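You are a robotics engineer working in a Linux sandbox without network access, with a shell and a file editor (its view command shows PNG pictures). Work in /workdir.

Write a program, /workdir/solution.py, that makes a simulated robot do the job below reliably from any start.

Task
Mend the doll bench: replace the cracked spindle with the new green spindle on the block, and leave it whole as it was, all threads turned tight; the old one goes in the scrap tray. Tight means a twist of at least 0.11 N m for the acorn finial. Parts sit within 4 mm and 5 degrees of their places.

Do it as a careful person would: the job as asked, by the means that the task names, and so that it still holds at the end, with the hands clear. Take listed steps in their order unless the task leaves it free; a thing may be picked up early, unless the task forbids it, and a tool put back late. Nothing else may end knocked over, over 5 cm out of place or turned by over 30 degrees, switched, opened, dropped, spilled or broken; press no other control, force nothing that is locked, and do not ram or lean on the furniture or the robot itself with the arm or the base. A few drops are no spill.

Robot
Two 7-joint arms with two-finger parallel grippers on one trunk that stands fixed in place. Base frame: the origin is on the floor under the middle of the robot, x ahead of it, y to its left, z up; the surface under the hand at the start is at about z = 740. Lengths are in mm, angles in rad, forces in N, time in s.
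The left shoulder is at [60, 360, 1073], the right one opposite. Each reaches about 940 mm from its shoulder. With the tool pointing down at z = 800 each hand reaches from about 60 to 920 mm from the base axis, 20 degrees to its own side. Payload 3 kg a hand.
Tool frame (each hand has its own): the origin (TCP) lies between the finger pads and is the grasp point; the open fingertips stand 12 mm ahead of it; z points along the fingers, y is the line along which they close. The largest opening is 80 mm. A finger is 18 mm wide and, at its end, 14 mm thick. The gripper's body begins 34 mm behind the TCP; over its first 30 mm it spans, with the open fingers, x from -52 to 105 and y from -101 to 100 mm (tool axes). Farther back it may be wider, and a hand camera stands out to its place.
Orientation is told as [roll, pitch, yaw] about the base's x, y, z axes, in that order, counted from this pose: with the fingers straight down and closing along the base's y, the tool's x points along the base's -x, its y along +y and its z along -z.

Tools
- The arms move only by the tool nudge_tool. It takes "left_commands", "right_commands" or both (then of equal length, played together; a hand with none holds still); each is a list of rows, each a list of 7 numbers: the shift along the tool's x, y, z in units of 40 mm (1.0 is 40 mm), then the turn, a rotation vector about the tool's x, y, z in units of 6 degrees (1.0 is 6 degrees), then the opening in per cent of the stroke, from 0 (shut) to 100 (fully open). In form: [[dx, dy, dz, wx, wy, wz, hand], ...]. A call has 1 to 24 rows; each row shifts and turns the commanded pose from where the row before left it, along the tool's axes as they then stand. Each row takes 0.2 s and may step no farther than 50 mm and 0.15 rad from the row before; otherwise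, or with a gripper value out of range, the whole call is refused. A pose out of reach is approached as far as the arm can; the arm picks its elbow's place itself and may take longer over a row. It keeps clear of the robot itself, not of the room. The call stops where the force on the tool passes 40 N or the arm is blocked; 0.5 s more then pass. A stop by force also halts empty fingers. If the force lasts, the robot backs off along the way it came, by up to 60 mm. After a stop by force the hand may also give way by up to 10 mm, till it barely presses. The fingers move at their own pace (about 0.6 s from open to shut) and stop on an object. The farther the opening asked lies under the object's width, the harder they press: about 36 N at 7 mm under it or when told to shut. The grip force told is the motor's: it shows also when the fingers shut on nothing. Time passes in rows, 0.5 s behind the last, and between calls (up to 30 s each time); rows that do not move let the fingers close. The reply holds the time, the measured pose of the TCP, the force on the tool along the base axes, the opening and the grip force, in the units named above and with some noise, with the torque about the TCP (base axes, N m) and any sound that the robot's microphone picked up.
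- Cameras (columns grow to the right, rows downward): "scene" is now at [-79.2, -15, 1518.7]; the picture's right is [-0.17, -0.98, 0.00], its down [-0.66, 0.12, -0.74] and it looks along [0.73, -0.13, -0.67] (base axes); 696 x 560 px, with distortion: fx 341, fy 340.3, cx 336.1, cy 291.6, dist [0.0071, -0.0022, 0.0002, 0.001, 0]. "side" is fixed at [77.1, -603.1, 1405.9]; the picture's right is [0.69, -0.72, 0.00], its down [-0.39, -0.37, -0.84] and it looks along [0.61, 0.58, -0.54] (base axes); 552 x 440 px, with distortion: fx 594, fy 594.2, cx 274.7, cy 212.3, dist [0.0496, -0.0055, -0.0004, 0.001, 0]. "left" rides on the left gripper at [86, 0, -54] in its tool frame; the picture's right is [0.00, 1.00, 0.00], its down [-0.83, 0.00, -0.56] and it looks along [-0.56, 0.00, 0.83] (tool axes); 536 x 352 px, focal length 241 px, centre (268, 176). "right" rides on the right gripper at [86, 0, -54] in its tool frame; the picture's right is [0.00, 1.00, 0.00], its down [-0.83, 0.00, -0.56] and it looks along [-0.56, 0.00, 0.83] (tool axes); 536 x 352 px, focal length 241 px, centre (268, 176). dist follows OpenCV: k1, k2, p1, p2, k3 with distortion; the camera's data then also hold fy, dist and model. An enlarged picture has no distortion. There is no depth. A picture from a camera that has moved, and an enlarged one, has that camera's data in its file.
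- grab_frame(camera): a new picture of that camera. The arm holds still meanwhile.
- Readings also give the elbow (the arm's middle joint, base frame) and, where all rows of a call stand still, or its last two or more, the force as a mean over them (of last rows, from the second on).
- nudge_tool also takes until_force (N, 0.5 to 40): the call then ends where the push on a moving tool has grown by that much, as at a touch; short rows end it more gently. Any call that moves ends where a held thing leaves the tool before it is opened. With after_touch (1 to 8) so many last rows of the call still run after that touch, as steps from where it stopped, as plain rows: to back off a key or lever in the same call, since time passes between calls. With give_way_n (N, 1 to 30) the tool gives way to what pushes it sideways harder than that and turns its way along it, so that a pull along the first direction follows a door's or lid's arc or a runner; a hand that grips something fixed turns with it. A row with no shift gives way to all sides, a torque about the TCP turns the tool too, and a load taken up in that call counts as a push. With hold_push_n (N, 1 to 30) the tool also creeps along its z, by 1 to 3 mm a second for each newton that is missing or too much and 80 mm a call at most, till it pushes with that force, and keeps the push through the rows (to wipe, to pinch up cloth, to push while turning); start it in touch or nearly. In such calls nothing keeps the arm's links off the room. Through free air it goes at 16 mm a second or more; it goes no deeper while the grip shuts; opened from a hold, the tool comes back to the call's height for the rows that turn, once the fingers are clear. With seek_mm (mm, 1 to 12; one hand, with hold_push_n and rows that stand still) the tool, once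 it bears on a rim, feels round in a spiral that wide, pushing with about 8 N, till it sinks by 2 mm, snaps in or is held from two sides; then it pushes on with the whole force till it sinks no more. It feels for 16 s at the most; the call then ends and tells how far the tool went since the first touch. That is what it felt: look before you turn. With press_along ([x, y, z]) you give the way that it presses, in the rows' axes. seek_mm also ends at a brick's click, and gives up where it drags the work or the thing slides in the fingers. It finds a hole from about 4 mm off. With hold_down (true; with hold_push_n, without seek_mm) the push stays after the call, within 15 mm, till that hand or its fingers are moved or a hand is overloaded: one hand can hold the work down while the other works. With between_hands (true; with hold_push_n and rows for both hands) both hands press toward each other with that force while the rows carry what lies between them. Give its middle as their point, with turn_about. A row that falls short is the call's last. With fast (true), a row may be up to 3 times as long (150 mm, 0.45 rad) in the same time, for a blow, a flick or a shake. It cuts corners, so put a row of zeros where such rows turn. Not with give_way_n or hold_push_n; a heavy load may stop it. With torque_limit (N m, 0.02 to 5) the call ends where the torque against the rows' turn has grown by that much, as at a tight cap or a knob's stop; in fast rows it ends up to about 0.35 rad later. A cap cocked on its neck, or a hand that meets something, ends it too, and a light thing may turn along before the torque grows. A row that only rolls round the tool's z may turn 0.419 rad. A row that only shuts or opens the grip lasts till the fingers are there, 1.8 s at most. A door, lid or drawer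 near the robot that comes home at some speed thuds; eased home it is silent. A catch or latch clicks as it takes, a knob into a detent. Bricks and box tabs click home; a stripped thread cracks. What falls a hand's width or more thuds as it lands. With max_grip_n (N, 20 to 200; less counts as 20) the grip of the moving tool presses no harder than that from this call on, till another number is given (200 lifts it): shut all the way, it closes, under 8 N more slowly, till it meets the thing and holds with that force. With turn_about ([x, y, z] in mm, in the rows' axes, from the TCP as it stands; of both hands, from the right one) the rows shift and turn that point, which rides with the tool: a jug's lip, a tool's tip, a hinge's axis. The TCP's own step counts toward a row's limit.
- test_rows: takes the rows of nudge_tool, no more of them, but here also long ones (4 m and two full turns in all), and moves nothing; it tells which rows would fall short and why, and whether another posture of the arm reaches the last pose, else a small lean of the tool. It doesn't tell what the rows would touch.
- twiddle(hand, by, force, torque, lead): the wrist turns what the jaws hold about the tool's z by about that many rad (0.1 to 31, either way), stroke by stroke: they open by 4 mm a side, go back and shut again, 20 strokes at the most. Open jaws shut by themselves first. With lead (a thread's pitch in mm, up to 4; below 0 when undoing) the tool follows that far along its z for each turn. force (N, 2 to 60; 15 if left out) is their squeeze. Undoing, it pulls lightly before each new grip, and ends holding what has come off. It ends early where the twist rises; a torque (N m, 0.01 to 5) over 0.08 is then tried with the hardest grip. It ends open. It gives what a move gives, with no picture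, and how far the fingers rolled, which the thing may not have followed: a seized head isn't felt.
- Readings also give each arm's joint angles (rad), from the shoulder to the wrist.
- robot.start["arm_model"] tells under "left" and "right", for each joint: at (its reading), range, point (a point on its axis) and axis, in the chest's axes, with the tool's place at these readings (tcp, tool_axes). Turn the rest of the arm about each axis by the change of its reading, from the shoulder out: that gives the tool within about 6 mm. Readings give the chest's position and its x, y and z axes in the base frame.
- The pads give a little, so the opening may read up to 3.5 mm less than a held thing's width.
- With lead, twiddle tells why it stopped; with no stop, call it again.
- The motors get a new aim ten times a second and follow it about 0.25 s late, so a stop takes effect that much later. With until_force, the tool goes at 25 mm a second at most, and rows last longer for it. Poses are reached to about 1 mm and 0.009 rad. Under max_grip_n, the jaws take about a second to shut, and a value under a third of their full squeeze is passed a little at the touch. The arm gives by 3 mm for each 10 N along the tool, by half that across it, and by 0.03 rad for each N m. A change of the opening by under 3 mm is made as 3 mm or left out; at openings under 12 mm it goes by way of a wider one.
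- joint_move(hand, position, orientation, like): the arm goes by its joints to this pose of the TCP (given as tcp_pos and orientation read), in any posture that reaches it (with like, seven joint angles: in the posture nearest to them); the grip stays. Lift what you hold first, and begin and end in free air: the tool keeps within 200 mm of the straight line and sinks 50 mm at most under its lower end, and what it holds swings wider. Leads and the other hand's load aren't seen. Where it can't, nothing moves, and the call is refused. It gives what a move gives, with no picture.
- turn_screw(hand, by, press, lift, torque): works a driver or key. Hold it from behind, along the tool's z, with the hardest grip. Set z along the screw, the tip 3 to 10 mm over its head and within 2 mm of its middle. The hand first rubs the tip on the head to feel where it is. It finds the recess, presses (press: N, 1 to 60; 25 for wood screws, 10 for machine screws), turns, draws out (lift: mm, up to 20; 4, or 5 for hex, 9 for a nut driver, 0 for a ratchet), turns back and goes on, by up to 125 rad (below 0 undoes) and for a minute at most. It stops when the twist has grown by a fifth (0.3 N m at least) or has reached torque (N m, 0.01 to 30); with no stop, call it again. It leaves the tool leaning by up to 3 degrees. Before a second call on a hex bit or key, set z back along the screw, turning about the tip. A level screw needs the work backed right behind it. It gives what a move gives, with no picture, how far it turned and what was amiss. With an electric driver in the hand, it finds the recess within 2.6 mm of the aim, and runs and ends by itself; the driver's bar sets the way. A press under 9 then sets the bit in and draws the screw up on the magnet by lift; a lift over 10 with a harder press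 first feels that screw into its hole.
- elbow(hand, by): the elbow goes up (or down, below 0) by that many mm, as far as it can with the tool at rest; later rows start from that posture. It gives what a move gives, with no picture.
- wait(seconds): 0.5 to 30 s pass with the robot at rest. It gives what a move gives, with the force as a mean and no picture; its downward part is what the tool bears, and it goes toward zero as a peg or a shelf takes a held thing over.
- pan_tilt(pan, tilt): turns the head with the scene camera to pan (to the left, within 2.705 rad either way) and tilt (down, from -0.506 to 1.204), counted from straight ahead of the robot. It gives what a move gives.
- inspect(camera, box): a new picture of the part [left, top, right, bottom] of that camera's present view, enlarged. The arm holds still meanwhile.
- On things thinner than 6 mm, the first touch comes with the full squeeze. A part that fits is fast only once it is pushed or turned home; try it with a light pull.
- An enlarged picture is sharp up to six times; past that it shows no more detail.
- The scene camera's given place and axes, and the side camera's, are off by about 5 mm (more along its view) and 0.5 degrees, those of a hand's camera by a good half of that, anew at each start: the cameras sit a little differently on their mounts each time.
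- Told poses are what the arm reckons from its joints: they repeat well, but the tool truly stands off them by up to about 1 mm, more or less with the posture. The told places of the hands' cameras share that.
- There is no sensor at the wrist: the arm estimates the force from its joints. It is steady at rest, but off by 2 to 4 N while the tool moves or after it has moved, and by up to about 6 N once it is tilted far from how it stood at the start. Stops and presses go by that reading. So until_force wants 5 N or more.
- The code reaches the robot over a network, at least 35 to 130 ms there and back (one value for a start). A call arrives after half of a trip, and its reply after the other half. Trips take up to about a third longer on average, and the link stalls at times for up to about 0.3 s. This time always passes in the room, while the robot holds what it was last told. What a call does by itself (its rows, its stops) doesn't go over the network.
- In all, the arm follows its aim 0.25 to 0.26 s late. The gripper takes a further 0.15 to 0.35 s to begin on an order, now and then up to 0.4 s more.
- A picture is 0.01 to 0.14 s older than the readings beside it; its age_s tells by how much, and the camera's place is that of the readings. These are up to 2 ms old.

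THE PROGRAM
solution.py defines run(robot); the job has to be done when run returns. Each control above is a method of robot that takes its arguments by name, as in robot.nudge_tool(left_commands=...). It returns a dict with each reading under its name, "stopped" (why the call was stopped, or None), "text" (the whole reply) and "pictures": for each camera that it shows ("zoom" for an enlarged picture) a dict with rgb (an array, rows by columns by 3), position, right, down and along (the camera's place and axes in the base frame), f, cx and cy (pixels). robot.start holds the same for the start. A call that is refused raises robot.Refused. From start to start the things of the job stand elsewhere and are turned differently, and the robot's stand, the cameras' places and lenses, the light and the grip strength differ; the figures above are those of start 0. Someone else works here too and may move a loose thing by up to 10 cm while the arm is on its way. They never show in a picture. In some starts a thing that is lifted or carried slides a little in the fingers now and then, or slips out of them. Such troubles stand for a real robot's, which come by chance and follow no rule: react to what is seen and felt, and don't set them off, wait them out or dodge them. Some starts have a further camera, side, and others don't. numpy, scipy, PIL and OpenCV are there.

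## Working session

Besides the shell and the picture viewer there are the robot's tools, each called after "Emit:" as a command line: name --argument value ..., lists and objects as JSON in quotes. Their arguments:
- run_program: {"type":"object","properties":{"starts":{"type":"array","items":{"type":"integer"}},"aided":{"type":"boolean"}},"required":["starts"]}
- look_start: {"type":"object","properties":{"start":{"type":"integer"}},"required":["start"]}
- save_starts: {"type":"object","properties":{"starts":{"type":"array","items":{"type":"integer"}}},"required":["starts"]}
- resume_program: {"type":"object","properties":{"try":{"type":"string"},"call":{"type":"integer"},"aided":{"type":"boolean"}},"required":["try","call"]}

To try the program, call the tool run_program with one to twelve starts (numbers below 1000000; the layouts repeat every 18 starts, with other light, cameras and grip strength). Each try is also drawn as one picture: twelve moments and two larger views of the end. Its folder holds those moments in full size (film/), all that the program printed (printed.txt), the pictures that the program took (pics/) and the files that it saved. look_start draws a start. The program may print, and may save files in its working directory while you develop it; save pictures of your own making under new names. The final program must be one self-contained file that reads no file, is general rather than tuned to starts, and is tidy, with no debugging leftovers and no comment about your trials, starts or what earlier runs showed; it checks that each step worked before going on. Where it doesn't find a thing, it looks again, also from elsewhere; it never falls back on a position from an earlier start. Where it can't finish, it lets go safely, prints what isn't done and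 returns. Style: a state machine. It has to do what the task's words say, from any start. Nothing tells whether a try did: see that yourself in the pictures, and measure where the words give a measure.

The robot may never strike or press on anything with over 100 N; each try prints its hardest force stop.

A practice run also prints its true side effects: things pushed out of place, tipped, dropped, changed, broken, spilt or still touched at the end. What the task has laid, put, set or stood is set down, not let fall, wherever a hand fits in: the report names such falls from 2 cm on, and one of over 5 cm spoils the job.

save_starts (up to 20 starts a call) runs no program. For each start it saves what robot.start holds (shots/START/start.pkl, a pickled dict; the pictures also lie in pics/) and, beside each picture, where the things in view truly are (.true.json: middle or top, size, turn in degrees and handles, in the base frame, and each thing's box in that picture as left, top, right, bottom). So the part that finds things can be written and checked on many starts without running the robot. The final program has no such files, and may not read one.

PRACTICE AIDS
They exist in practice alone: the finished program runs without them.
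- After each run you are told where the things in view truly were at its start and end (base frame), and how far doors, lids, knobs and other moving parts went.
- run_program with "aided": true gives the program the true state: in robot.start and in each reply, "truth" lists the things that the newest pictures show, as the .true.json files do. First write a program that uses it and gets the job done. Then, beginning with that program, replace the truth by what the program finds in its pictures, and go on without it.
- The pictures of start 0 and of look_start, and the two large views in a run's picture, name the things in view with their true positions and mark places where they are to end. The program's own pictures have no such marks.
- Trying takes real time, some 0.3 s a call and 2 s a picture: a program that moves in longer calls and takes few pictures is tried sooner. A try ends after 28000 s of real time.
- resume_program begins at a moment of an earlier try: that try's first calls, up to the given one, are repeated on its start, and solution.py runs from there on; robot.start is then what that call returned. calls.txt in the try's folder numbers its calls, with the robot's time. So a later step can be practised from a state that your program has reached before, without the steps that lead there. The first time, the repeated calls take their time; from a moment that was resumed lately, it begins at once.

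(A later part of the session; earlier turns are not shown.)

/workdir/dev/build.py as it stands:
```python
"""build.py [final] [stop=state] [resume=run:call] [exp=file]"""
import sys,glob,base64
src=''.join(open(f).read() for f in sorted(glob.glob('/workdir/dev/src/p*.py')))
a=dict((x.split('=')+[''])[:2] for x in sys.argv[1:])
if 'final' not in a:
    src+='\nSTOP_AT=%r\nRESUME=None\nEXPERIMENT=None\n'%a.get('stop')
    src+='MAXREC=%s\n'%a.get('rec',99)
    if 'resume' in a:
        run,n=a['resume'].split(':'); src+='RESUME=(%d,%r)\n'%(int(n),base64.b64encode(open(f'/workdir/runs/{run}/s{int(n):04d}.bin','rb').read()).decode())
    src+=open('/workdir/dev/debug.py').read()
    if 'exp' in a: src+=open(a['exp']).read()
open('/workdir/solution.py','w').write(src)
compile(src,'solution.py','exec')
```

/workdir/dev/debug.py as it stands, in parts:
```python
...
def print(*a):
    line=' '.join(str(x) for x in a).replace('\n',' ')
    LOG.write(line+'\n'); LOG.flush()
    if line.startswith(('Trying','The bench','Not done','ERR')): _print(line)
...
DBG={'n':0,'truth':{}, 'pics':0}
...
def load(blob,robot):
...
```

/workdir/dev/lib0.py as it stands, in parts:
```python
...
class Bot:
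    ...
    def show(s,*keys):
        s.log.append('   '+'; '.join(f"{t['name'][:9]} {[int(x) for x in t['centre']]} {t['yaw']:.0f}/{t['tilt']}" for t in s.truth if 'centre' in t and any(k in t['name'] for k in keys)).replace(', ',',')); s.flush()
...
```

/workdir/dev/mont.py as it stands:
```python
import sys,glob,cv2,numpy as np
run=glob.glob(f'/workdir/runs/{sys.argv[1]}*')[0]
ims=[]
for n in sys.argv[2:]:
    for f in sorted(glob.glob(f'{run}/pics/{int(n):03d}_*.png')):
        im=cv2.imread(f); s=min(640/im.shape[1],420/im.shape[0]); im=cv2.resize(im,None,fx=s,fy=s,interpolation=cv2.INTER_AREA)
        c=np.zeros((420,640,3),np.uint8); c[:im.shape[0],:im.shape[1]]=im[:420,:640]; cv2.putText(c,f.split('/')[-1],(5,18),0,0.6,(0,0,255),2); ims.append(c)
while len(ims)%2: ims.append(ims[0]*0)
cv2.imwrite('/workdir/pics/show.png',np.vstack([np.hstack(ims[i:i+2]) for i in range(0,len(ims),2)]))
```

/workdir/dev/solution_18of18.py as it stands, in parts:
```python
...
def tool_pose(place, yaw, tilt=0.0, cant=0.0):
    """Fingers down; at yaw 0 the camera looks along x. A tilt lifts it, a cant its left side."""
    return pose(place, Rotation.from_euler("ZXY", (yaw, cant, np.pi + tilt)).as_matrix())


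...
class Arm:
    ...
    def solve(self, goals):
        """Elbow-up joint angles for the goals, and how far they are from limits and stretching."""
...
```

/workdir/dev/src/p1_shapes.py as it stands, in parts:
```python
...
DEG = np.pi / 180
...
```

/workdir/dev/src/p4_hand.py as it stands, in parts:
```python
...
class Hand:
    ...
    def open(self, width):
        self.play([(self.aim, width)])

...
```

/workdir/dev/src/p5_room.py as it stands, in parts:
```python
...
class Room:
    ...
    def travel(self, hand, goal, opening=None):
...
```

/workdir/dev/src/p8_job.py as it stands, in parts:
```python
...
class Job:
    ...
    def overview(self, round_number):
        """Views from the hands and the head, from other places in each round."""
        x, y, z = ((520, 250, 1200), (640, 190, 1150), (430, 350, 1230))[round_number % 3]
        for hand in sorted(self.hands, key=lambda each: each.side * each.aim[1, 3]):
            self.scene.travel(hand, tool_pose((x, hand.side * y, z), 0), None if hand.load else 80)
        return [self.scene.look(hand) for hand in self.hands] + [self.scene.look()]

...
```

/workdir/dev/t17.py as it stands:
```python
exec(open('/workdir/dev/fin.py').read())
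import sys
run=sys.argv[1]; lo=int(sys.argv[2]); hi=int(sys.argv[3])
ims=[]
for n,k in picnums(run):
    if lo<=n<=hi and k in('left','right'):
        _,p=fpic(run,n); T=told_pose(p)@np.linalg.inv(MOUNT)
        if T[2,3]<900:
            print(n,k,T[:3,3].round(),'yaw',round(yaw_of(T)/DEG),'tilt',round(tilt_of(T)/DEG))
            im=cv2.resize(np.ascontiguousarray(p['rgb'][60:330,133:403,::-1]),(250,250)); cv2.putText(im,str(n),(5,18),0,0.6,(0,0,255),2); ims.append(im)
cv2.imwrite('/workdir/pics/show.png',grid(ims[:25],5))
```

Emit:
run_program --starts '[1070,1071,1072,1073,1074,1075,1076,1077,1078,1079,1080,1081]'

```text
start 1070: the program ran to its end; ended at 861 s after 472 calls; force stops 0; side effects: none; picture: runs/072_start1070/film.png
truly, at the start (base frame, mm): doll bench seat middle [737.0, -203.0, 841.0], turned -99.0 degrees; green spindle middle [777.0, -157.0, 857.0], turned -99.0 degrees; green spindle middle [772.0, -191.0, 857.0], turned -99.0 degrees; green spindle middle [789.0, -402.0, 806.0], turned -69.0 degrees; green spindle middle [762.0, -258.0, 857.0], turned -99.0 degrees; spindle rail middle [769.0, -208.0, 907.0], turned -99.0 degrees; yellow crest board middle [769.0, -208.0, 933.0], turned -99.0 degrees; acorn finial middle [782.0, -121.0, 946.0], turned -99.0 degrees; acorn finial middle [756.0, -295.0, 946.0], turned -99.0 degrees; cracked spindle middle [767.0, -224.0, 857.0], turned -99.0 degrees; doll scrap top [707.0, 141.0, 744.0], turned -121.0 degrees
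truly, at the end (base frame, mm): doll bench seat middle [738.0, -203.0, 841.0], turned -99.0 degrees; green spindle middle [777.0, -158.0, 857.0], turned -99.0 degrees; green spindle middle [772.0, -191.0, 857.0], turned -99.0 degrees; green spindle middle [767.0, -225.0, 857.0], turned 32.0 degrees; green spindle middle [762.0, -258.0, 857.0], turned -99.0 degrees; spindle rail middle [769.0, -208.0, 907.0], turned -99.0 degrees; yellow crest board middle [769.0, -208.0, 933.0], turned -99.0 degrees; acorn finial middle [783.0, -121.0, 946.0], turned -142.0 degrees; acorn finial middle [756.0, -295.0, 946.0], turned -169.0 degrees; cracked spindle middle [721.0, 137.0, 750.0], turned -54.0 degrees; doll scrap top [709.0, 142.0, 744.0], turned -121.0 degrees
truly, parts that move: kit box inner wall turns from 90 (shut) to 0 (open) degrees: -0 at the start, -0 to -0 on the way, -0 at the end
Trying to take off the finials, the crest board and the rail: the right hand was stopped: stopped in row 23 (right hand): the held thing left the tool; the commanded pose is now the measured one.
Trying to fit the new spindle, the rail, the crest board and the finials: the finial doesn't stand as it was left.
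The bench is mended.

start 1071: the program ran to its end; ended at 833 s after 436 calls; force stops 0; side effects: none; picture: runs/072_start1071/film.png
truly, at the start (base frame, mm): doll bench seat middle [558.0, -110.0, 841.0], turned -121.0 degrees; green spindle middle [612.0, -83.0, 857.0], turned -121.0 degrees; green spindle middle [595.0, -112.0, 857.0], turned -121.0 degrees; green spindle middle [588.0, -417.0, 806.0], turned -102.0 degrees; green spindle middle [560.0, -170.0, 857.0], turned -121.0 degrees; spindle rail middle [586.0, -127.0, 907.0], turned -121.0 degrees; yellow crest board middle [586.0, -127.0, 933.0], turned -121.0 degrees; acorn finial middle [631.0, -51.0, 946.0], turned -121.0 degrees; acorn finial middle [541.0, -202.0, 946.0], turned -121.0 degrees; cracked spindle middle [577.0, -141.0, 857.0], turned -121.0 degrees; doll scrap top [625.0, 142.0, 744.0], turned -80.0 degrees; leaflet middle [799.0, -199.0, 873.0], turned -98.0 degrees; block middle [582.0, -444.0, 752.0], turned -102.0 degrees
truly, at the end (base frame, mm): doll bench seat middle [559.0, -110.0, 841.0], turned -121.0 degrees; green spindle middle [613.0, -83.0, 857.0], turned -121.0 degrees; green spindle middle [595.0, -112.0, 857.0], turned -121.0 degrees; green spindle middle [578.0, -141.0, 857.0], turned 10.0 degrees; green spindle middle [561.0, -171.0, 857.0], turned -121.0 degrees; spindle rail middle [586.0, -127.0, 907.0], turned -121.0 degrees; yellow crest board middle [587.0, -127.0, 933.0], turned -121.0 degrees; acorn finial middle [632.0, -51.0, 946.0], turned 27.0 degrees; acorn finial middle [542.0, -202.0, 946.0], turned -168.0 degrees; cracked spindle middle [626.0, 145.0, 750.0], turned 7.0 degrees; doll scrap top [625.0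, 148.0, 744.0], turned -80.0 degrees; red jar middle [475.0, 420.0, 755.0], turned -90.0 degrees
truly, parts that move: kit box inner wall turns from 90 (shut) to 0 (open) degrees: -0 at the start, -0 to -0 on the way, -0 at the end
The bench is mended.

start 1072: the program ran to its end; ended at 989 s after 500 calls; force stops 0; side effects: none; picture: runs/072_start1072/film.png
truly, at the start (base frame, mm): doll bench seat middle [597.0, -136.0, 841.0], turned -117.0 degrees; green spindle middle [649.0, -105.0, 857.0], turned -117.0 degrees; green spindle middle [634.0, -135.0, 857.0], turned -117.0 degrees; green spindle middle [509.0, -316.0, 806.0], turned -69.0 degrees; green spindle middle [603.0, -196.0, 857.0], turned -117.0 degrees; spindle rail middle [626.0, -150.0, 907.0], turned -117.0 degrees; yellow crest board middle [626.0, -150.0, 933.0], turned -117.0 degrees; acorn finial middle [666.0, -72.0, 946.0], turned -117.0 degrees; acorn finial middle [586.0, -229.0, 946.0], turned -117.0 degrees; cracked spindle middle [619.0, -165.0, 857.0], turned -117.0 degrees; doll scrap top [576.0, 99.0, 744.0], turned -48.0 degrees; block middle [519.0, -342.0, 752.0], turned -69.0 degrees; scrap tray middle [576.0, 99.0, 756.0], turned -48.0 degrees
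truly, at the end (base frame, mm): doll bench seat middle [599.0, -137.0, 841.0], turned -117.0 degrees; green spindle middle [651.0, -107.0, 857.0], turned -117.0 degrees; green spindle middle [636.0, -137.0, 857.0], turned -117.0 degrees; green spindle middle [621.0, -167.0, 857.0], turned 13.0 degrees; green spindle middle [605.0, -198.0, 857.0], turned -117.0 degrees; spindle rail middle [628.0, -152.0, 907.0], turned -117.0 degrees; yellow crest board middle [628.0, -152.0, 933.0], turned -117.0 degrees; acorn finial middle [668.0, -74.0, 946.0], turned -33.0 degrees; acorn finial middle [588.0, -231.0, 946.0], turned 33.0 degrees; cracked spindle middle [577.0, 97.0, 750.0], turned -141.0 degrees; doll scrap top [579.0, 95.0, 744.0], turned -48.0 degrees; red jar middle [475.0, 520.0, 755.0], turned -90.0 degrees
Trying to fit the new spindle, the rail, the crest board and the finials: the finial doesn't stand as it was left.
Trying to tighten the finials: the fingers lost the finial: stopped in row 11 (right hand): the held thing left the tool; the commanded pose is now the measured one.
The bench is mended.

start 1073: the program ran to its end; ended at 928 s after 503 calls; force stops 0; side effects: none; picture: runs/072_start1073/film.png
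truly, at the start (base frame, mm): doll bench seat middle [659.0, -223.0, 841.0], turned -28.0 degrees; green spindle middle [628.0, -170.0, 857.0], turned -28.0 degrees; green spindle middle [658.0, -186.0, 857.0], turned -28.0 degrees; green spindle middle [814.0, -448.0, 806.0], turned -86.0 degrees; green spindle middle [719.0, -217.0, 857.0], turned -28.0 degrees; spindle rail middle [674.0, -194.0, 907.0], turned -28.0 degrees; yellow crest board middle [674.0, -194.0, 933.0], turned -28.0 degrees; acorn finial middle [596.0, -153.0, 946.0], turned -28.0 degrees; acorn finial middle [752.0, -234.0, 946.0], turned -28.0 degrees; cracked spindle middle [689.0, -202.0, 857.0], turned -28.0 degrees; doll scrap top [656.0, 133.0, 744.0], turned -114.0 degrees
truly, at the end (base frame, mm): doll bench seat middle [659.0, -221.0, 841.0], turned -27.0 degrees; green spindle middle [628.0, -168.0, 857.0], turned -27.0 degrees; green spindle middle [659.0, -184.0, 857.0], turned -27.0 degrees; green spindle middle [689.0, -200.0, 857.0], turned 33.0 degrees; green spindle middle [719.0, -215.0, 857.0], turned -27.0 degrees; spindle rail middle [674.0, -192.0, 907.0], turned -27.0 degrees; yellow crest board middle [674.0, -192.0, 933.0], turned 153.0 degrees; acorn finial middle [596.0, -151.0, 946.0], turned -128.0 degrees; acorn finial middle [752.0, -232.0, 946.0], turned 125.0 degrees; cracked spindle middle [656.0, 135.0, 750.0], turned 153.0 degrees; doll scrap top [657.0, 136.0, 744.0], turned -114.0 degrees
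truly, parts that move: kit box inner wall turns from 90 (shut) to 0 (open) degrees: -0 at the start, -0 to -0 on the way, -0 at the end
Trying to take off the finials, the crest board and the rail: the right hand was stopped: stopped in row 16 (right hand): the held thing left the tool; the commanded pose is now the measured one.
Trying to fetch a part that has gone astray: the finial rests otherwise than it seemed.
Trying to fit the new spindle, the rail, the crest board and the finials: the right hand was stopped: stopped in row 10 (right hand): the held thing left the tool; the commanded pose is now the measured one.
The bench is mended.

start 1074: the program ran to its end; ended at 837 s after 449 calls; force stops 0; side effects: none; picture: runs/072_start1074/film.png
truly, at the start (base frame, mm): doll bench seat middle [676.0, -241.0, 841.0], turned -94.0 degrees; green spindle middle [712.0, -192.0, 857.0], turned -94.0 degrees; green spindle middle [709.0, -226.0, 857.0], turned -94.0 degrees; green spindle middle [669.0, -452.0, 806.0], turned -113.0 degrees; green spindle middle [704.0, -294.0, 857.0], turned -94.0 degrees; spindle rail middle [708.0, -243.0, 907.0], turned -94.0 degrees; yellow crest board middle [708.0, -243.0, 933.0], turned -94.0 degrees; acorn finial middle [714.0, -156.0, 946.0], turned -94.0 degrees; acorn finial middle [702.0, -331.0, 946.0], turned -94.0 degrees; cracked spindle middle [707.0, -260.0, 857.0], turned -94.0 degrees; doll scrap top [665.0, 1.0, 744.0], turned -87.0 degrees
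truly, at the end (base frame, mm): doll bench seat middle [676.0, -241.0, 841.0], turned -94.0 degrees; green spindle middle [712.0, -192.0, 857.0], turned -94.0 degrees; green spindle middle [709.0, -226.0, 857.0], turned -94.0 degrees; green spindle middle [707.0, -260.0, 857.0], turned 26.0 degrees; green spindle middle [705.0, -294.0, 857.0], turned -94.0 degrees; spindle rail middle [708.0, -243.0, 907.0], turned -94.0 degrees; yellow crest board middle [708.0, -243.0, 933.0], turned -94.0 degrees; acorn finial middle [714.0, -155.0, 946.0], turned -12.0 degrees; acorn finial middle [702.0, -331.0, 946.0], turned -165.0 degrees; cracked spindle middle [665.0, 12.0, 750.0], turned 1.0 degrees; doll scrap top [664.0, 22.0, 744.0], turned -87.0 degrees
The bench is mended.

start 1075: the program ran to its end; ended at 925 s after 485 calls; force stops 0; side effects: none; picture: runs/072_start1075/film.png
truly, at the start (base frame, mm): doll bench seat middle [687.0, 73.0, 841.0], turned -82.0 degrees; green spindle middle [712.0, 128.0, 857.0], turned -82.0 degrees; green spindle middle [716.0, 94.0, 857.0], turned -82.0 degrees; green spindle middle [600.0, -206.0, 806.0], turned -80.0 degrees; green spindle middle [726.0, 27.0, 857.0], turned -82.0 degrees; spindle rail middle [719.0, 77.0, 907.0], turned -82.0 degrees; yellow crest board middle [719.0, 77.0, 933.0], turned -82.0 degrees; acorn finial middle [707.0, 165.0, 946.0], turned -82.0 degrees; acorn finial middle [731.0, -10.0, 946.0], turned -82.0 degrees; cracked spindle middle [721.0, 61.0, 857.0], turned -82.0 degrees; doll scrap top [854.0, 132.0, 744.0], turned -176.0 degrees; block middle [605.0, -233.0, 752.0], turned -80.0 degrees
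truly, at the end (base frame, mm): doll bench seat middle [686.0, 74.0, 841.0], turned -83.0 degrees; green spindle middle [712.0, 129.0, 857.0], turned -83.0 degrees; green spindle middle [717.0, 95.0, 857.0], turned -83.0 degrees; green spindle middle [721.0, 61.0, 857.0], turned 47.0 degrees; green spindle middle [725.0, 27.0, 857.0], turned -83.0 degrees; spindle rail middle [719.0, 78.0, 907.0], turned -83.0 degrees; yellow crest board middle [719.0, 78.0, 933.0], turned -83.0 degrees; acorn finial middle [707.0, 165.0, 946.0], turned 32.0 degrees; acorn finial middle [730.0, -9.0, 946.0], turned -74.0 degrees; cracked spindle middle [838.0, 145.0, 750.0], turned -70.0 degrees; doll scrap top [854.0, 132.0, 744.0], turned -176.0 degrees
Trying to fit the new spindle, the rail, the crest board and the finials: the right hand was stopped: stopped in row 4 (right hand): the held thing left the tool; the commanded pose is now the measured one.
Trying to fit the new spindle, the rail, the crest board and the finials: the right hand was stopped: stopped in row 7 (right hand): the held thing left the tool; the commanded pose is now the measured one.
The bench is mended.

start 1076: the program ran to its end; ended at 828 s after 433 calls; force stops 0; side effects: none; picture: runs/072_start1076/film.png
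truly, at the start (base frame, mm): doll bench seat middle [693.0, -178.0, 841.0], turned -103.0 degrees; green spindle middle [736.0, -136.0, 857.0], turned -103.0 degrees; green spindle middle [728.0, -169.0, 857.0], turned -103.0 degrees; green spindle middle [636.0, -367.0, 806.0], turned -121.0 degrees; green spindle middle [713.0, -236.0, 857.0], turned -103.0 degrees; spindle rail middle [725.0, -186.0, 907.0], turned -103.0 degrees; yellow crest board middle [725.0, -186.0, 933.0], turned -103.0 degrees; acorn finial middle [745.0, -100.0, 946.0], turned -103.0 degrees; acorn finial middle [704.0, -272.0, 946.0], turned -103.0 degrees; cracked spindle middle [721.0, -202.0, 857.0], turned -103.0 degrees; doll scrap top [644.0, 194.0, 744.0], turned -114.0 degrees; scrap tray middle [644.0, 194.0, 756.0], turned -114.0 degrees
truly, at the end (base frame, mm): doll bench seat middle [694.0, -179.0, 841.0], turned -103.0 degrees; green spindle middle [738.0, -137.0, 857.0], turned -103.0 degrees; green spindle middle [730.0, -170.0, 857.0], turned -103.0 degrees; green spindle middle [722.0, -203.0, 857.0], turned -33.0 degrees; green spindle middle [714.0, -236.0, 857.0], turned -103.0 degrees; spindle rail middle [725.0, -186.0, 907.0], turned -103.0 degrees; yellow crest board middle [726.0, -187.0, 933.0], turned -103.0 degrees; acorn finial middle [746.0, -101.0, 946.0], turned -18.0 degrees; acorn finial middle [705.0, -272.0, 946.0], turned 179.0 degrees; cracked spindle middle [657.0, 190.0, 750.0], turned -47.0 degrees; doll scrap top [649.0, 197.0, 744.0], turned -114.0 degrees
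truly, parts that move: kit box inner wall turns from 90 (shut) to 0 (open) degrees: -0 at the start, -0 to -0 on the way, -0 at the end
The bench is mended.

start 1077: the program ran to its end; ended at 1082 s after 596 calls; force stops 0; side effects: none; picture: runs/072_start1077/film.png
truly, at the start (base frame, mm): doll bench seat middle [725.0, -58.0, 841.0], turned -131.0 degrees; green spindle middle [783.0, -41.0, 857.0], turned -131.0 degrees; green spindle middle [760.0, -67.0, 857.0], turned -131.0 degrees; green spindle middle [626.0, -368.0, 806.0], turned -107.0 degrees; green spindle middle [716.0, -118.0, 857.0], turned -131.0 degrees; spindle rail middle [749.0, -79.0, 907.0], turned -131.0 degrees; yellow crest board middle [749.0, -79.0, 933.0], turned -131.0 degrees; acorn finial middle [807.0, -13.0, 946.0], turned -131.0 degrees; acorn finial middle [691.0, -146.0, 946.0], turned -131.0 degrees; cracked spindle middle [738.0, -92.0, 857.0], turned -131.0 degrees; doll scrap top [688.0, 216.0, 744.0], turned -105.0 degrees; scrap tray middle [688.0, 216.0, 756.0], turned -105.0 degrees
truly, at the end (base frame, mm): doll bench seat middle [726.0, -58.0, 841.0], turned -131.0 degrees; green spindle middle [784.0, -41.0, 857.0], turned -131.0 degrees; green spindle middle [762.0, -66.0, 857.0], turned -131.0 degrees; green spindle middle [739.0, -92.0, 857.0], turned -32.0 degrees; green spindle middle [717.0, -118.0, 857.0], turned -131.0 degrees; spindle rail middle [750.0, -79.0, 907.0], turned -131.0 degrees; yellow crest board middle [750.0, -79.0, 933.0], turned -131.0 degrees; acorn finial middle [809.0, -13.0, 946.0], turned -71.0 degrees; acorn finial middle [692.0, -145.0, 946.0], turned -2.0 degrees; cracked spindle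 middle [689.0, 213.0, 750.0], turned -18.0 degrees; doll scrap top [688.0, 216.0, 744.0], turned -105.0 degrees
truly, parts that move: kit box inner wall turns from 90 (shut) to 0 (open) degrees: -0 at the start, -0 to -0 on the way, -0 at the end
Trying to fit the new spindle, the rail, the crest board and the finials: the finial doesn't stand as it was left.
Trying to fetch a part that has gone astray: the finial rests otherwise than it seemed.
Trying to fetch a part that has gone astray: the finial rests otherwise than it seemed.
Trying to fetch a part that has gone astray: the right hand was stopped: out of reach.
Trying to fetch a part that has gone astray: the right hand was stopped: out of reach.
Trying to fetch a part that has gone astray: the right hand was stopped: out of reach.
The bench is mended.

start 1078: the program ran to its end; ended at 850 s after 418 calls; force stops 0; side effects: none; picture: runs/072_start1078/film.png
truly, at the start (base frame, mm): doll bench seat middle [799.0, -245.0, 841.0], turned -106.0 degrees; green spindle middle [845.0, -205.0, 857.0], turned -106.0 degrees; green spindle middle [835.0, -237.0, 857.0], turned -106.0 degrees; green spindle middle [524.0, -326.0, 806.0], turned -94.0 degrees; green spindle middle [817.0, -303.0, 857.0], turned -106.0 degrees; spindle rail middle [831.0, -254.0, 907.0], turned -106.0 degrees; yellow crest board middle [831.0, -254.0, 933.0], turned -106.0 degrees; acorn finial middle [854.0, -169.0, 946.0], turned -106.0 degrees; acorn finial middle [807.0, -338.0, 946.0], turned -106.0 degrees; cracked spindle middle [826.0, -270.0, 857.0], turned -106.0 degrees; doll scrap top [591.0, 26.0, 744.0], turned 151.0 degrees; block middle [522.0, -354.0, 752.0], turned -94.0 degrees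; scrap tray middle [591.0, 26.0, 756.0], turned 151.0 degrees
truly, at the end (base frame, mm): doll bench seat middle [799.0, -245.0, 841.0], turned -106.0 degrees; green spindle middle [844.0, -205.0, 857.0], turned -106.0 degrees; green spindle middle [835.0, -237.0, 857.0], turned -106.0 degrees; green spindle middle [826.0, -270.0, 857.0], turned -25.0 degrees; green spindle middle [817.0, -303.0, 857.0], turned -106.0 degrees; spindle rail middle [831.0, -254.0, 907.0], turned -106.0 degrees; yellow crest board middle [831.0, -254.0, 933.0], turned -106.0 degrees; acorn finial middle [854.0, -169.0, 946.0], turned -61.0 degrees; acorn finial middle [807.0, -338.0, 946.0], turned 43.0 degrees; cracked spindle middle [591.0, 27.0, 750.0], turned -122.0 degrees; doll scrap top [595.0, 24.0, 744.0], turned 152.0 degrees
The bench is mended.

start 1079: the program ran to its end; ended at 1020 s after 548 calls; force stops 1, the hardest at 40 N; side effects: none; picture: runs/072_start1079/film.png
truly, at the start (base frame, mm): doll bench seat middle [551.0, -179.0, 841.0], turned -61.0 degrees; green spindle middle [555.0, -119.0, 857.0], turned -61.0 degrees; green spindle middle [572.0, -148.0, 857.0], turned -61.0 degrees; green spindle middle [465.0, -377.0, 806.0], turned -117.0 degrees; green spindle middle [604.0, -208.0, 857.0], turned -61.0 degrees; spindle rail middle [580.0, -163.0, 907.0], turned -61.0 degrees; yellow crest board middle [580.0, -163.0, 933.0], turned -61.0 degrees; acorn finial middle [537.0, -86.0, 946.0], turned -61.0 degrees; acorn finial middle [622.0, -240.0, 946.0], turned -61.0 degrees; cracked spindle middle [588.0, -178.0, 857.0], turned -61.0 degrees; doll scrap top [572.0, 51.0, 744.0], turned 128.0 degrees; block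 middle [452.0, -402.0, 752.0], turned -117.0 degrees
truly, at the end (base frame, mm): doll bench seat middle [551.0, -180.0, 841.0], turned -61.0 degrees; green spindle middle [555.0, -120.0, 857.0], turned -61.0 degrees; green spindle middle [571.0, -150.0, 857.0], turned -64.0 degrees; green spindle middle [588.0, -180.0, 857.0], turned 18.0 degrees; green spindle middle [604.0, -209.0, 857.0], turned -61.0 degrees; spindle rail middle [579.0, -165.0, 907.0], turned -61.0 degrees; yellow crest board middle [580.0, -165.0, 933.0], turned 119.0 degrees; acorn finial middle [537.0, -88.0, 946.0], turned 11.0 degrees; acorn finial middle [622.0, -242.0, 946.0], turned 137.0 degrees; cracked spindle middle [574.0, 47.0, 750.0], turned -145.0 degrees; doll scrap top [578.0, 45.0, 744.0], turned 128.0 degrees; block middle [452.0, -402.0, 752.0], turned -117.0 degrees; red jar middle [475.0, 470.0, 755.0], turned -90.0 degrees
Trying to take off the finials, the crest board and the rail: the right hand was stopped: stopped in row 9 (right hand): the held thing left the tool; the commanded pose is now the measured one.
Trying to take off the finials, the crest board and the rail: the right hand was stopped: stopped in row 7 (right hand): the held thing left the tool; the commanded pose is now the measured one.
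Trying to fetch a part that has gone astray: neither hand can get at the rail.
Trying to fetch a part that has gone astray: the rail rests otherwise than it seemed.
The bench is mended.

start 1080: the program ran to its end; ended at 2064 s after 1462 calls; force stops 0; side effects: doll finial1 on the floor; picture: runs/072_start1080/film.png
truly, at the start (base frame, mm): doll bench seat middle [657.0, -183.0, 841.0], turned -39.0 degrees; green spindle middle [638.0, -126.0, 857.0], turned -39.0 degrees; green spindle middle [665.0, -147.0, 857.0], turned -39.0 degrees; green spindle middle [636.0, -427.0, 806.0], turned -113.0 degrees; green spindle middle [717.0, -190.0, 857.0], turned -39.0 degrees; spindle rail middle [678.0, -158.0, 907.0], turned -39.0 degrees; yellow crest board middle [678.0, -158.0, 933.0], turned -39.0 degrees; acorn finial middle [610.0, -103.0, 946.0], turned -39.0 degrees; acorn finial middle [746.0, -214.0, 946.0], turned -39.0 degrees; cracked spindle middle [691.0, -169.0, 857.0], turned -39.0 degrees; doll scrap top [668.0, 129.0, 744.0], turned -57.0 degrees
truly, at the end (base frame, mm): doll bench seat middle [638.0, -181.0, 841.0], turned 179.0 degrees; green spindle middle [689.0, -214.0, 857.0], turned 179.0 degrees; green spindle middle [655.0, -214.0, 857.0], turned 179.0 degrees; green spindle middle [621.0, -214.0, 857.0], turned -3.0 degrees; green spindle middle [587.0, -213.0, 857.0], turned 179.0 degrees; spindle rail middle [638.0, -214.0, 907.0], turned 179.0 degrees; yellow crest board middle [637.0, -214.0, 933.0], turned 179.0 degrees; acorn finial middle [721.0, -500.0, 756.0], turned 128.0 degrees; acorn finial middle [114.0, -234.0, 12.0], turned 122.0 degrees; cracked spindle middle [669.0, 130.0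, 750.0], turned -151.0 degrees; doll scrap top [670.0, 127.0, 744.0], turned -57.0 degrees
Trying to fit the new spindle, the rail, the crest board and the finials: the right hand was stopped: stopped in row 7 (right hand): the held thing left the tool; the commanded pose is now the measured one.
Trying to fetch a part that has gone astray: the right hand was stopped: stopped in row 7 (right hand): the held thing left the tool; the commanded pose is now the measured one.
Trying to fit the new spindle, the rail, the crest board and the finials: the finial doesn't stand as it was left.
Trying to find out how things stand: the finial isn't to be seen.
Trying to find out how things stand: the finial isn't to be seen.
Trying to find out how things stand: the finial isn't to be seen.
Trying to find out how things stand: the finial isn't to be seen.
Trying to find out how things stand: the finial isn't to be seen.
Trying to find out how things stand: the finial isn't to be seen.
Trying to find out how things stand: the finial isn't to be seen.
Trying to find out how things stand: the finial isn't to be seen.
Trying to find out how things stand: the finial isn't to be seen.
Trying to find out how things stand: the finial isn't to be seen.
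Trying to find out how things stand: the finial isn't to be seen.
Trying to find out how things stand: the finial isn't to be seen.
Trying to find out how things stand: the finial isn't to be seen.
Trying to find out how things stand: the finial isn't to be seen.
Trying to find out how things stand: the finial isn't to be seen.
Trying to find out how things stand: the finial isn't to be seen.
Trying to find out how things stand: the finial isn't to be seen.
Trying to find out how things stand: the finial isn't to be seen.
Not done: fit the new spindle, the rail, the crest board and the finials; check the part last fitted; take back a part that doesn't sit right; tighten the finials; check that all parts sit right; stand the bench as it stood

start 1081: the program ran to its end; ended at 849 s after 432 calls; force stops 0; side effects: none; picture: runs/072_start1081/film.png
truly, at the start (base frame, mm): doll bench seat middle [570.0, -192.0, 841.0], turned -81.0 degrees; green spindle middle [593.0, -137.0, 857.0], turned -81.0 degrees; green spindle middle [599.0, -170.0, 857.0], turned -81.0 degrees; green spindle middle [658.0, -365.0, 806.0], turned -80.0 degrees; green spindle middle [610.0, -237.0, 857.0], turned -81.0 degrees; spindle rail middle [602.0, -187.0, 907.0], turned -81.0 degrees; yellow crest board middle [602.0, -187.0, 933.0], turned -81.0 degrees; acorn finial middle [588.0, -100.0, 946.0], turned -81.0 degrees; acorn finial middle [616.0, -274.0, 946.0], turned -81.0 degrees; cracked spindle middle [604.0, -204.0, 857.0], turned -81.0 degrees; doll scrap top [738.0, -115.0, 744.0], turned -91.0 degrees; block middle [663.0, -393.0, 752.0], turned -80.0 degrees
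truly, at the end (base frame, mm): doll bench seat middle [573.0, -192.0, 841.0], turned -81.0 degrees; green spindle middle [597.0, -136.0, 857.0], turned -81.0 degrees; green spindle middle [602.0, -170.0, 857.0], turned -81.0 degrees; green spindle middle [608.0, -203.0, 857.0], turned 79.0 degrees; green spindle middle [613.0, -237.0, 857.0], turned -81.0 degrees; spindle rail middle [605.0, -187.0, 907.0], turned -81.0 degrees; yellow crest board middle [605.0, -187.0, 933.0], turned -81.0 degrees; acorn finial middle [590.0, -100.0, 946.0], turned -18.0 degrees; acorn finial middle [619.0, -274.0, 946.0], turned -129.0 degrees; cracked spindle middle [738.0, -116.0, 750.0], turned 177.0 degrees; doll scrap top [738.0, -117.0, 744.0], turned -91.0 degrees; red jar middle [525.0, 470.0, 755.0], turned -90.0 degrees
The bench is mended.
```

```bash
cd /workdir; python3 - <<'E'
import glob,json,os
fs=sorted(glob.glob('/workdir/runs/072_start1080/pics/*.json'),key=lambda f:int(os.path.basename(f).split('_')[0]))
fs=[f for f in fs if 'true' not in f]
for f in fs[48:76]:
    p=json.load(open(f)); print(os.path.basename(f)[:-5],[round(x) for x in p['position']],end='; ')
E
```

```text
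319_right [538, -377, 872]; 324_right [526, -357, 825]; 332_right [586, -644, 792]; 337_right [585, -644, 823]; 344_right [658, -602, 917]; 360_right [775, -535, 816]; 365_right [775, -535, 848]; 367_right [762, -516, 931]; 378_right [699, -299, 1098]; 381_right [696, -259, 954]; 382_zoom [637, 98, 972]; 395_right [695, -258, 994]; 396_zoom [637, 98, 972]; 399_right [807, -497, 870]; 404_right [725, -254, 1037]; 407_right [725, -214, 1017]; 408_zoom [637, 98, 972]; 411_zoom [637, 98, 972]; 421_right [726, -215, 1029]; 422_zoom [637, 98, 972]; 425_right [521, -570, 876]; 431_right [550, -254, 1043]; 434_right [551, -214, 1031]; 435_zoom [637, 98, 972]; 438_zoom [637, 98, 972]; 445_right [549, -214, 1054]; 446_zoom [637, 98, 972]; 449_right [478, -377, 871]; 
```

```bash
cd /workdir && python3 - <<'E'
import glob,json,os
fs=sorted(glob.glob('/workdir/runs/072_start1080/pics/*.json'),key=lambda f:int(os.path.basename(f).split('_')[0]))
fs=[f for f in fs if 'true' not in f]
for f in fs[14:24]+fs[76:82]:
    p=json.load(open(f)); print(os.path.basename(f)[:-5],[round(x) for x in p['position']],end='; ')
E
python3 dev/mont.py 072_start1080 319 425 445 449; python3 -c "
import cv2; im=cv2.imread('/workdir/pics/show.png'); cv2.imwrite('/workdir/pics/show.png',cv2.resize(im,None,fx=.8,fy=.8))"
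```

```text
050_right [813, -216, 1063]; 090_right [813, -216, 1067]; 101_right [807, -499, 839]; 106_right [806, -499, 871]; 110_right [464, -216, 1063]; 142_right [464, -217, 1068]; 152_right [540, -406, 839]; 158_right [540, -406, 870]; 160_right [553, -218, 1048]; 167_right [520, -566, 843]; 463_left [434, 251, 1254]; 464_right [433, -250, 1254]; 465_scene [-77, -7, 1520]; 466_zoom [434, 251, 1254]; 467_zoom [433, -250, 1254]; 473_zoom [642, 100, 972]; 
```

View /workdir/pics/show.png

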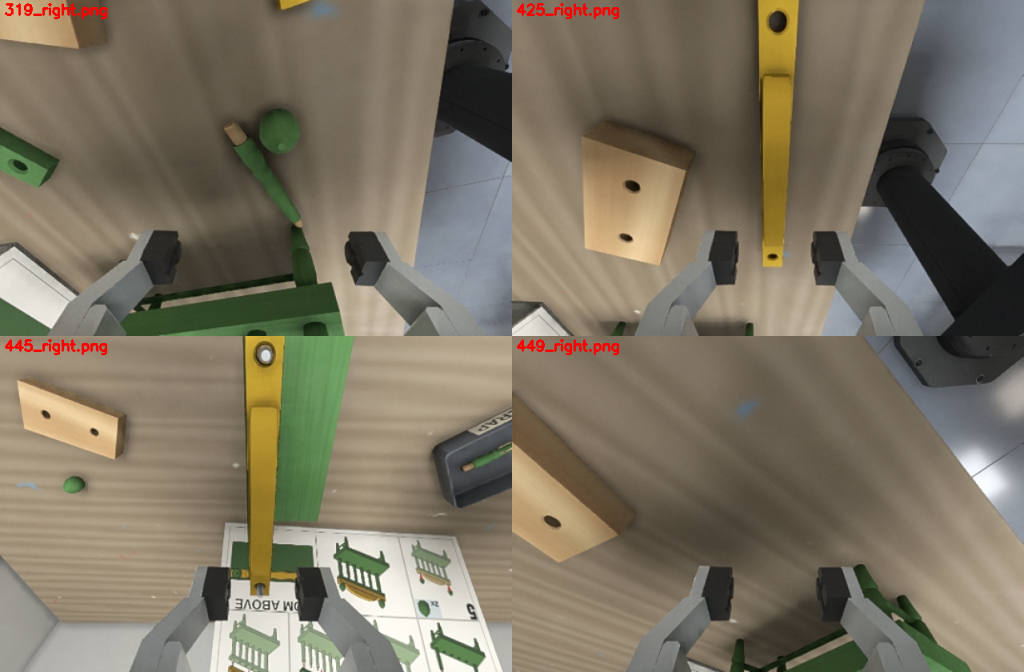

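```bash
cd /workdir && python3 - <<'E'
import glob,json,os
fs=sorted(glob.glob('/workdir/runs/072_start1080/pics/*.json'),key=lambda f:int(os.path.basename(f).split('_')[0]))
fs=[f for f in fs if 'true' not in f]
for f in fs[32:49]:
    p=json.load(open(f)); print(os.path.basename(f)[:-5],[round(x) for x in p['position']],end='; ')
E
python3 dev/t17.py 072_start1080 250 370
```

```text
229_right [700, 81, 908]; 231_right [686, -498, 942]; 256_left [434, 250, 1253]; 257_right [433, -250, 1253]; 258_scene [-77, -7, 1520]; 259_zoom [434, 250, 1253]; 260_zoom [433, -250, 1253]; 267_zoom [639, 98, 973]; 280_right [580, -363, 824]; 282_right [579, -361, 824]; 302_left [434, 250, 1254]; 303_right [433, -251, 1252]; 304_scene [-77, -7, 1520]; 305_zoom [434, 250, 1254]; 306_zoom [433, -251, 1252]; 312_zoom [638, 98, 972]; 319_right [538, -377, 872]; 280 right [ 556. -265.  817.] yaw -256 tilt -28
282 right [ 556. -263.  817.] yaw -257 tilt -28
319 right [ 562. -295.  818.] yaw 73 tilt 0
324 right [ 555. -260.  818.] yaw 73 tilt -28
332 right [ 673. -594.  786.] yaw 30 tilt -28
337 right [ 673. -593.  817.] yaw 30 tilt -28
344 right [ 678. -590.  818.] yaw 30 tilt 45
360 right [ 725. -450.  842.] yaw -240 tilt -47
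365 right [ 726. -450.  874.] yaw -240 tilt -47
367 right [ 719. -442.  877.] yaw -240 tilt 0
```

View /workdir/pics/show.png

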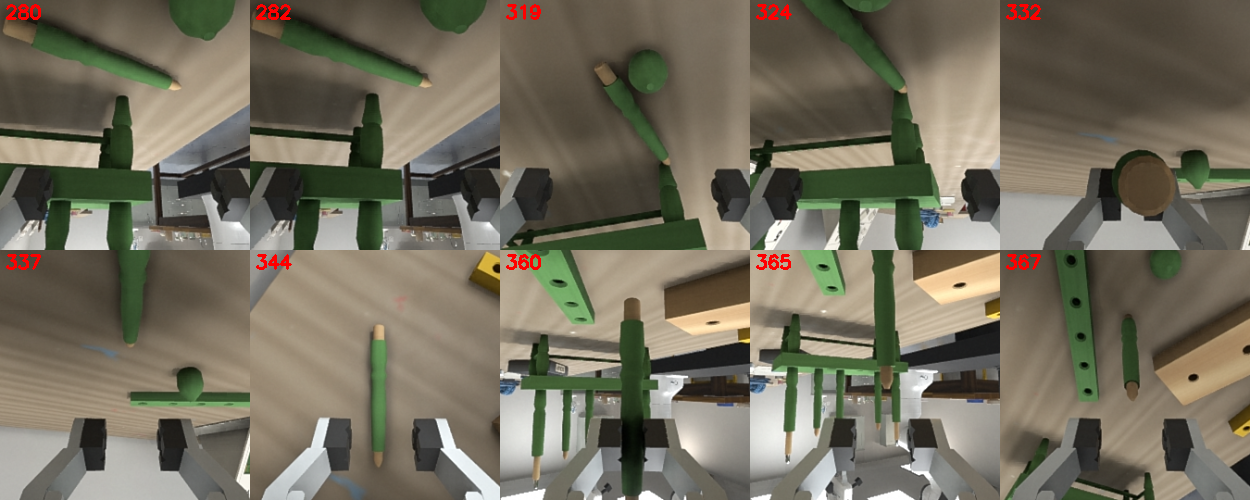

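```bash
cd /workdir && python3 dev/t17.py 072_start1077 335 560 | tr '\n' ';'; python3 -c "
import cv2; im=cv2.imread('/workdir/pics/show.png'); cv2.imwrite('/workdir/pics/show.png',cv2.resize(im,None,fx=.7,fy=.7))"; sed -n 46,129p dev/src/p3_arms.py
```

```text
340 right [ 669. -410.  819.] yaw -12 tilt -15;342 right [ 673. -409.  818.] yaw -33 tilt 0;344 right [ 670. -409.  819.] yaw -14 tilt -14;357 right [ 670. -409.  818.] yaw -6 tilt -14;359 right [ 673. -409.  818.] yaw -9 tilt -14;365 right [ 638. -520.  786.] yaw 0 tilt 46;370 right [ 638. -521.  817.] yaw 0 tilt 46;472 right [ 609. -538.  818.] yaw -223 tilt 55;474 right [ 610. -537.  818.] yaw -221 tilt 55;487 right [ 580. -500.  786.] yaw -210 tilt -29;494 right [ 580. -499.  816.] yaw -210 tilt -29;496 right [ 576. -498.  817.] yaw -260 tilt 0;517 right [ 719. -402.  817.] yaw 20 tilt 0;
    def stretch(self, points):
        """How far out these points lie from under the shoulder."""
        return np.linalg.norm((points - self.shoulder)[..., :2], axis=-1)

    def middle_yaw(self, place):
        """The yaw of a hand over this place whose last joint is in the middle of its range."""
        return heading(place - self.shoulder) - self.sign * self.limits[6].mean()

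    def unwound_yaw(self, tool):
        middle = self.middle_yaw(tool[:3, 3])
        return middle + wrapped(yaw_of(tool) - middle)

    def upright(self, tool):
        """The pose with its fingers straight down, turned back from the last joint's limit."""
        middle = self.middle_yaw(tool[:3, 3])
        return tool_pose(tool[:3, 3], np.clip(self.unwound_yaw(tool), middle - 2.5, middle + 2.5))

    def chain(self, joints):
        """For each row of joint angles: the joints' points and axes, and the tool's pose."""
        moved = np.tile(np.eye(4), (len(joints), 1, 1))
        points, axes = np.zeros((2, len(joints), 7, 3))
        for i, (point, axis) in enumerate(zip(self.points, self.axes)):
            points[:, i] = moved[:, :3, :3] @ point + moved[:, :3, 3]
            axes[:, i] = moved[:, :3, :3] @ axis
            step = np.tile(np.eye(4), (len(joints), 1, 1))
            turning = np.outer(joints[:, i] - self.at[i], axis)
            step[:, :3, :3] = Rotation.from_rotvec(turning).as_matrix()
            step[:, :3, 3] = point - step[:, :3, :3] @ point
            moved = moved @ step
        return points, axes, moved @ self.tool

    def solve(self, goals):
        """Elbow-up joint angles for the goals, and how far they are from limits and stretching."""
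        joints = np.tile([0, 0.3, 0, 1.8, 0, 0.8, 0], (len(goals), 1))
        joints[:, 0] = [self.sign * heading(goal[:3, 3] - self.shoulder) for goal in goals]
        joints[:, 6] = [joints[i, 0] - self.sign * yaw_of(goal) for i, goal in enumerate(goals)]
        for _ in range(14):
            points, axes, tools = self.chain(joints)
            turning = Rotation.from_matrix(goals[:, :3, :3] @ tools[:, :3, :3].transpose(0, 2, 1))
            error = np.hstack([(goals - tools)[:, :3, 3] / 400, turning.as_rotvec()])
            rates = np.concatenate([np.cross(axes, tools[:, None, :3, 3] - points) / 400, axes], 2)
            rates[:, 2] = 0
            step = np.linalg.solve(rates @ rates.transpose(0, 2, 1) + 1e-3 * np.eye(7),
                                   rates @ error[..., None])[..., 0]
            joints += step * np.minimum(1, 0.5 / (abs(step).max(1, keepdims=True) + 1e-9))
        middle = self.limits[6].mean()
        joints[:, 6] = middle + wrapped(joints[:, 6] - middle)
        slack = np.minimum(joints - self.limits[:, 0], self.limits[:, 1] - joints)
        elbow_bend = joints[:, 3] - 0.6
        wrist_bend = joints[:, 5] - np.where(abs(joints[:, 4]) > 0.3, 0.15, -0.17)
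        slack = np.column_stack([slack, elbow_bend, wrist_bend]).min(1)
        return joints, np.where(np.linalg.norm(error, axis=1) < 0.005, slack, -1.0)

    def balls(self, joints, tools, extra):
        """Middles and radii of the forearm's and hand's balls, and of extra ones on the tool."""
        points, axes, _ = self.chain(joints)
        elbow, wrist, across = points[:, 3], points[:, 5], axes[:, 5]
        forearm = [(0, 0, 58), (0, 82, 63), (0, -82, 63), (0.25, 74, 53), (0.25, -74, 53),
                   (0.5, 0, 80), (0.75, 0, 75), (1, 0, 90)]
        middles = [wrist + share * (elbow - wrist) + aside * across for share, aside, _ in forearm]
        hand = np.vstack([HAND_BALLS, extra])
        on_tool = hand[:, :3] @ tools[:, :3, :3].transpose(0, 2, 1) + tools[:, None, :3, 3]
        return (np.concatenate([np.stack(middles, 1), on_tool], 1),
                np.concatenate([[radius for *_, radius in forearm], hand[:, 3]]))

    def between(self, start, goal, step, angle_step):
        """Poses after the start up to the goal, turning the way the last joint allows.

        A hand that tilts far turns while it is upright, so its wrist is never stretched.
        """
        first, last = (np.array([self.unwound_yaw(end), tilt_of(end)]) for end in (start, goal))
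        via = first
        if abs(last[1] - first[1]) > 28 * DEG:
            steep, tilted = sorted((start, goal), key=lambda end: abs(tilt_of(end)))
            via = (self.unwound_yaw(self.upright(tilted)), tilt_of(steep))
        turned = np.cumsum([0, *np.linalg.norm(np.diff([first, via, last], axis=0), axis=1) + 1e-9])
        cants = cant_of(start), cant_of(goal)
        count = int(max(np.linalg.norm((goal - start)[:3, 3]) / step,
                        (turned[2] + np.ptp(cants)) / angle_step)) + 1
        return [tool_pose(start[:3, 3] + share * (goal - start)[:3, 3],
                          *(np.interp(share * turned[2], turned, angles)
                            for angles in zip(first, via, last)), np.interp(share, (0, 1), cants))
                for share in np.arange(1, count) / count] + [goal]
```

View /workdir/pics/show.png

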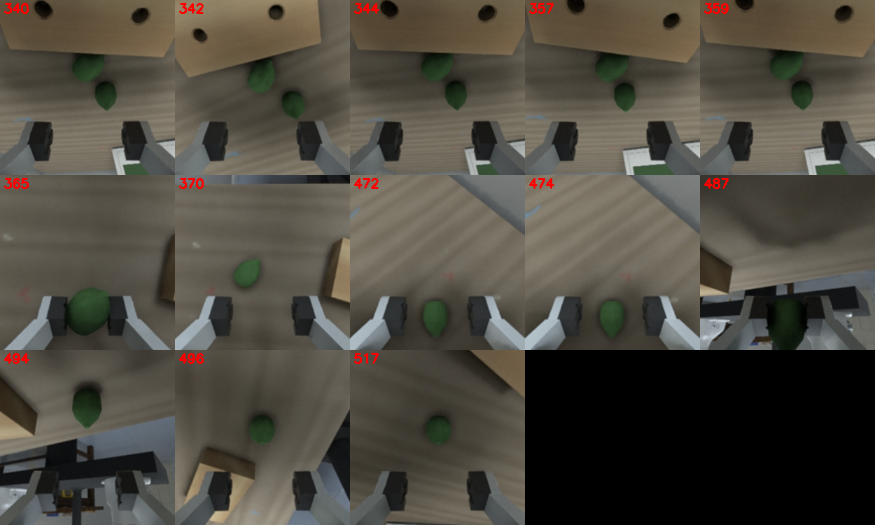

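```bash
cd /workdir && awk '{printf "%s:%s:%s ", $1,int($2),substr($4,1,2)}' runs/072_start1077/calls.txt | cut -d' ' -f345-440
```

```text
345:620:nu 346:621:nu 347:623:el 348:624:nu 349:625:nu 350:627:nu 351:628:nu 352:630:nu 353:632:el 354:633:nu 355:635:el 356:637:nu 357:638:nu 358:639:nu 359:641:nu 360:642:nu 361:644:nu 362:644:gr 363:644:gr 364:644:gr 365:647:nu 366:648:nu 367:650:nu 368:651:nu 369:653:nu 370:655:nu 371:656:el 372:657:nu 373:658:el 374:659:nu 375:660:nu 376:662:nu 377:663:nu 378:665:nu 379:666:el 380:668:nu 381:670:el 382:671:nu 383:673:nu 384:674:nu 385:675:nu 386:677:nu 387:678:nu 388:679:gr 389:679:gr 390:679:gr 391:681:nu 392:683:nu 393:684:nu 394:686:nu 395:688:nu 396:689:nu 397:690:nu 398:691:el 399:693:nu 400:694:el 401:695:nu 402:696:nu 403:698:nu 404:699:nu 405:701:nu 406:702:el 407:704:nu 408:705:el 409:707:nu 410:708:nu 411:710:nu 412:712:nu 413:713:nu 414:713:gr 415:713:gr 416:713:gr 417:716:nu 418:718:nu 419:719:nu 420:720:nu 421:722:nu 422:723:nu 423:725:nu 424:726:el 425:729:nu 426:729:gr 427:730:nu 428:730:gr 429:732:nu 430:733:nu 431:735:nu 432:737:nu 433:738:nu 434:740:nu 435:742:nu 436:743:nu 437:745:nu 438:746:nu 439:747:nu 440:748:el
```

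```bash
cd /workdir && cat > dev/x10.py <<'E'

def EXPERIMENT(job):
    DBG['job']=job; sc=job.scene; w=job.worker
    job.overview(0)
    try: sc.travel(w,tool_pose((609,-538,818),-223*DEG,55*DEG),40)
    except Setback as e: print('ODD',w.readings['text'][:500].replace('\n',' | '))
    print('ODD',w.arm.limits.round(2).tolist(), w.arm.solve(tool_pose((609,-538,818),-223*DEG,55*DEG)[None]))
E
python3 dev/build.py resume=064_start2068:270 exp=dev/x10.py rec=6
```

```text
(no output)
```

Emit:
resume_program --try "064_start2068" --call 270

```text
start 2068: the program ran to its end; ended at 508 s after 19 calls; force stops 0; side effects: none; picture: runs/073_start2068/film.png
truly, at the start (base frame, mm): doll bench seat middle [799.0, -245.0, 841.0], turned -106.0 degrees; green spindle middle [845.0, -205.0, 857.0], turned -106.0 degrees; green spindle middle [835.0, -237.0, 857.0], turned -106.0 degrees; green spindle middle [524.0, -326.0, 806.0], turned -94.0 degrees; green spindle middle [817.0, -303.0, 857.0], turned -106.0 degrees; spindle rail middle [831.0, -254.0, 907.0], turned -106.0 degrees; yellow crest board middle [831.0, -254.0, 933.0], turned -106.0 degrees; acorn finial middle [854.0, -169.0, 946.0], turned -106.0 degrees; acorn finial middle [807.0, -338.0, 946.0], turned -106.0 degrees; cracked spindle middle [826.0, -270.0, 857.0], turned -106.0 degrees; doll scrap top [591.0, 26.0, 744.0], turned 151.0 degrees; block middle [522.0, -354.0, 752.0], turned -94.0 degrees; scrap tray middle [591.0, 26.0, 756.0], turned 151.0 degrees
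truly, at the end (base frame, mm): doll bench seat middle [681.0, -146.0, 841.0], turned -179.0 degrees; green spindle middle [732.0, -178.0, 857.0], turned -179.0 degrees; green spindle middle [698.0, -179.0, 857.0], turned -179.0 degrees; green spindle middle [664.0, -179.0, 857.0], turned -99.0 degrees; green spindle middle [630.0, -179.0, 857.0], turned -179.0 degrees; spindle rail middle [681.0, -179.0, 907.0], turned -179.0 degrees; yellow crest board middle [681.0, -179.0, 933.0], turned -179.0 degrees; acorn finial middle [760.0, -319.0, 756.0], turned 140.0 degrees; acorn finial middle [619.0, -319.0, 756.0], turned 94.0 degrees; cracked spindle middle [591.0, 25.0, 750.0], turned -122.0 degrees; doll scrap top [595.0, 24.0, 744.0], turned 151.0 degrees; block middle [522.0, -353.0, 752.0], turned -94.0 degrees
```

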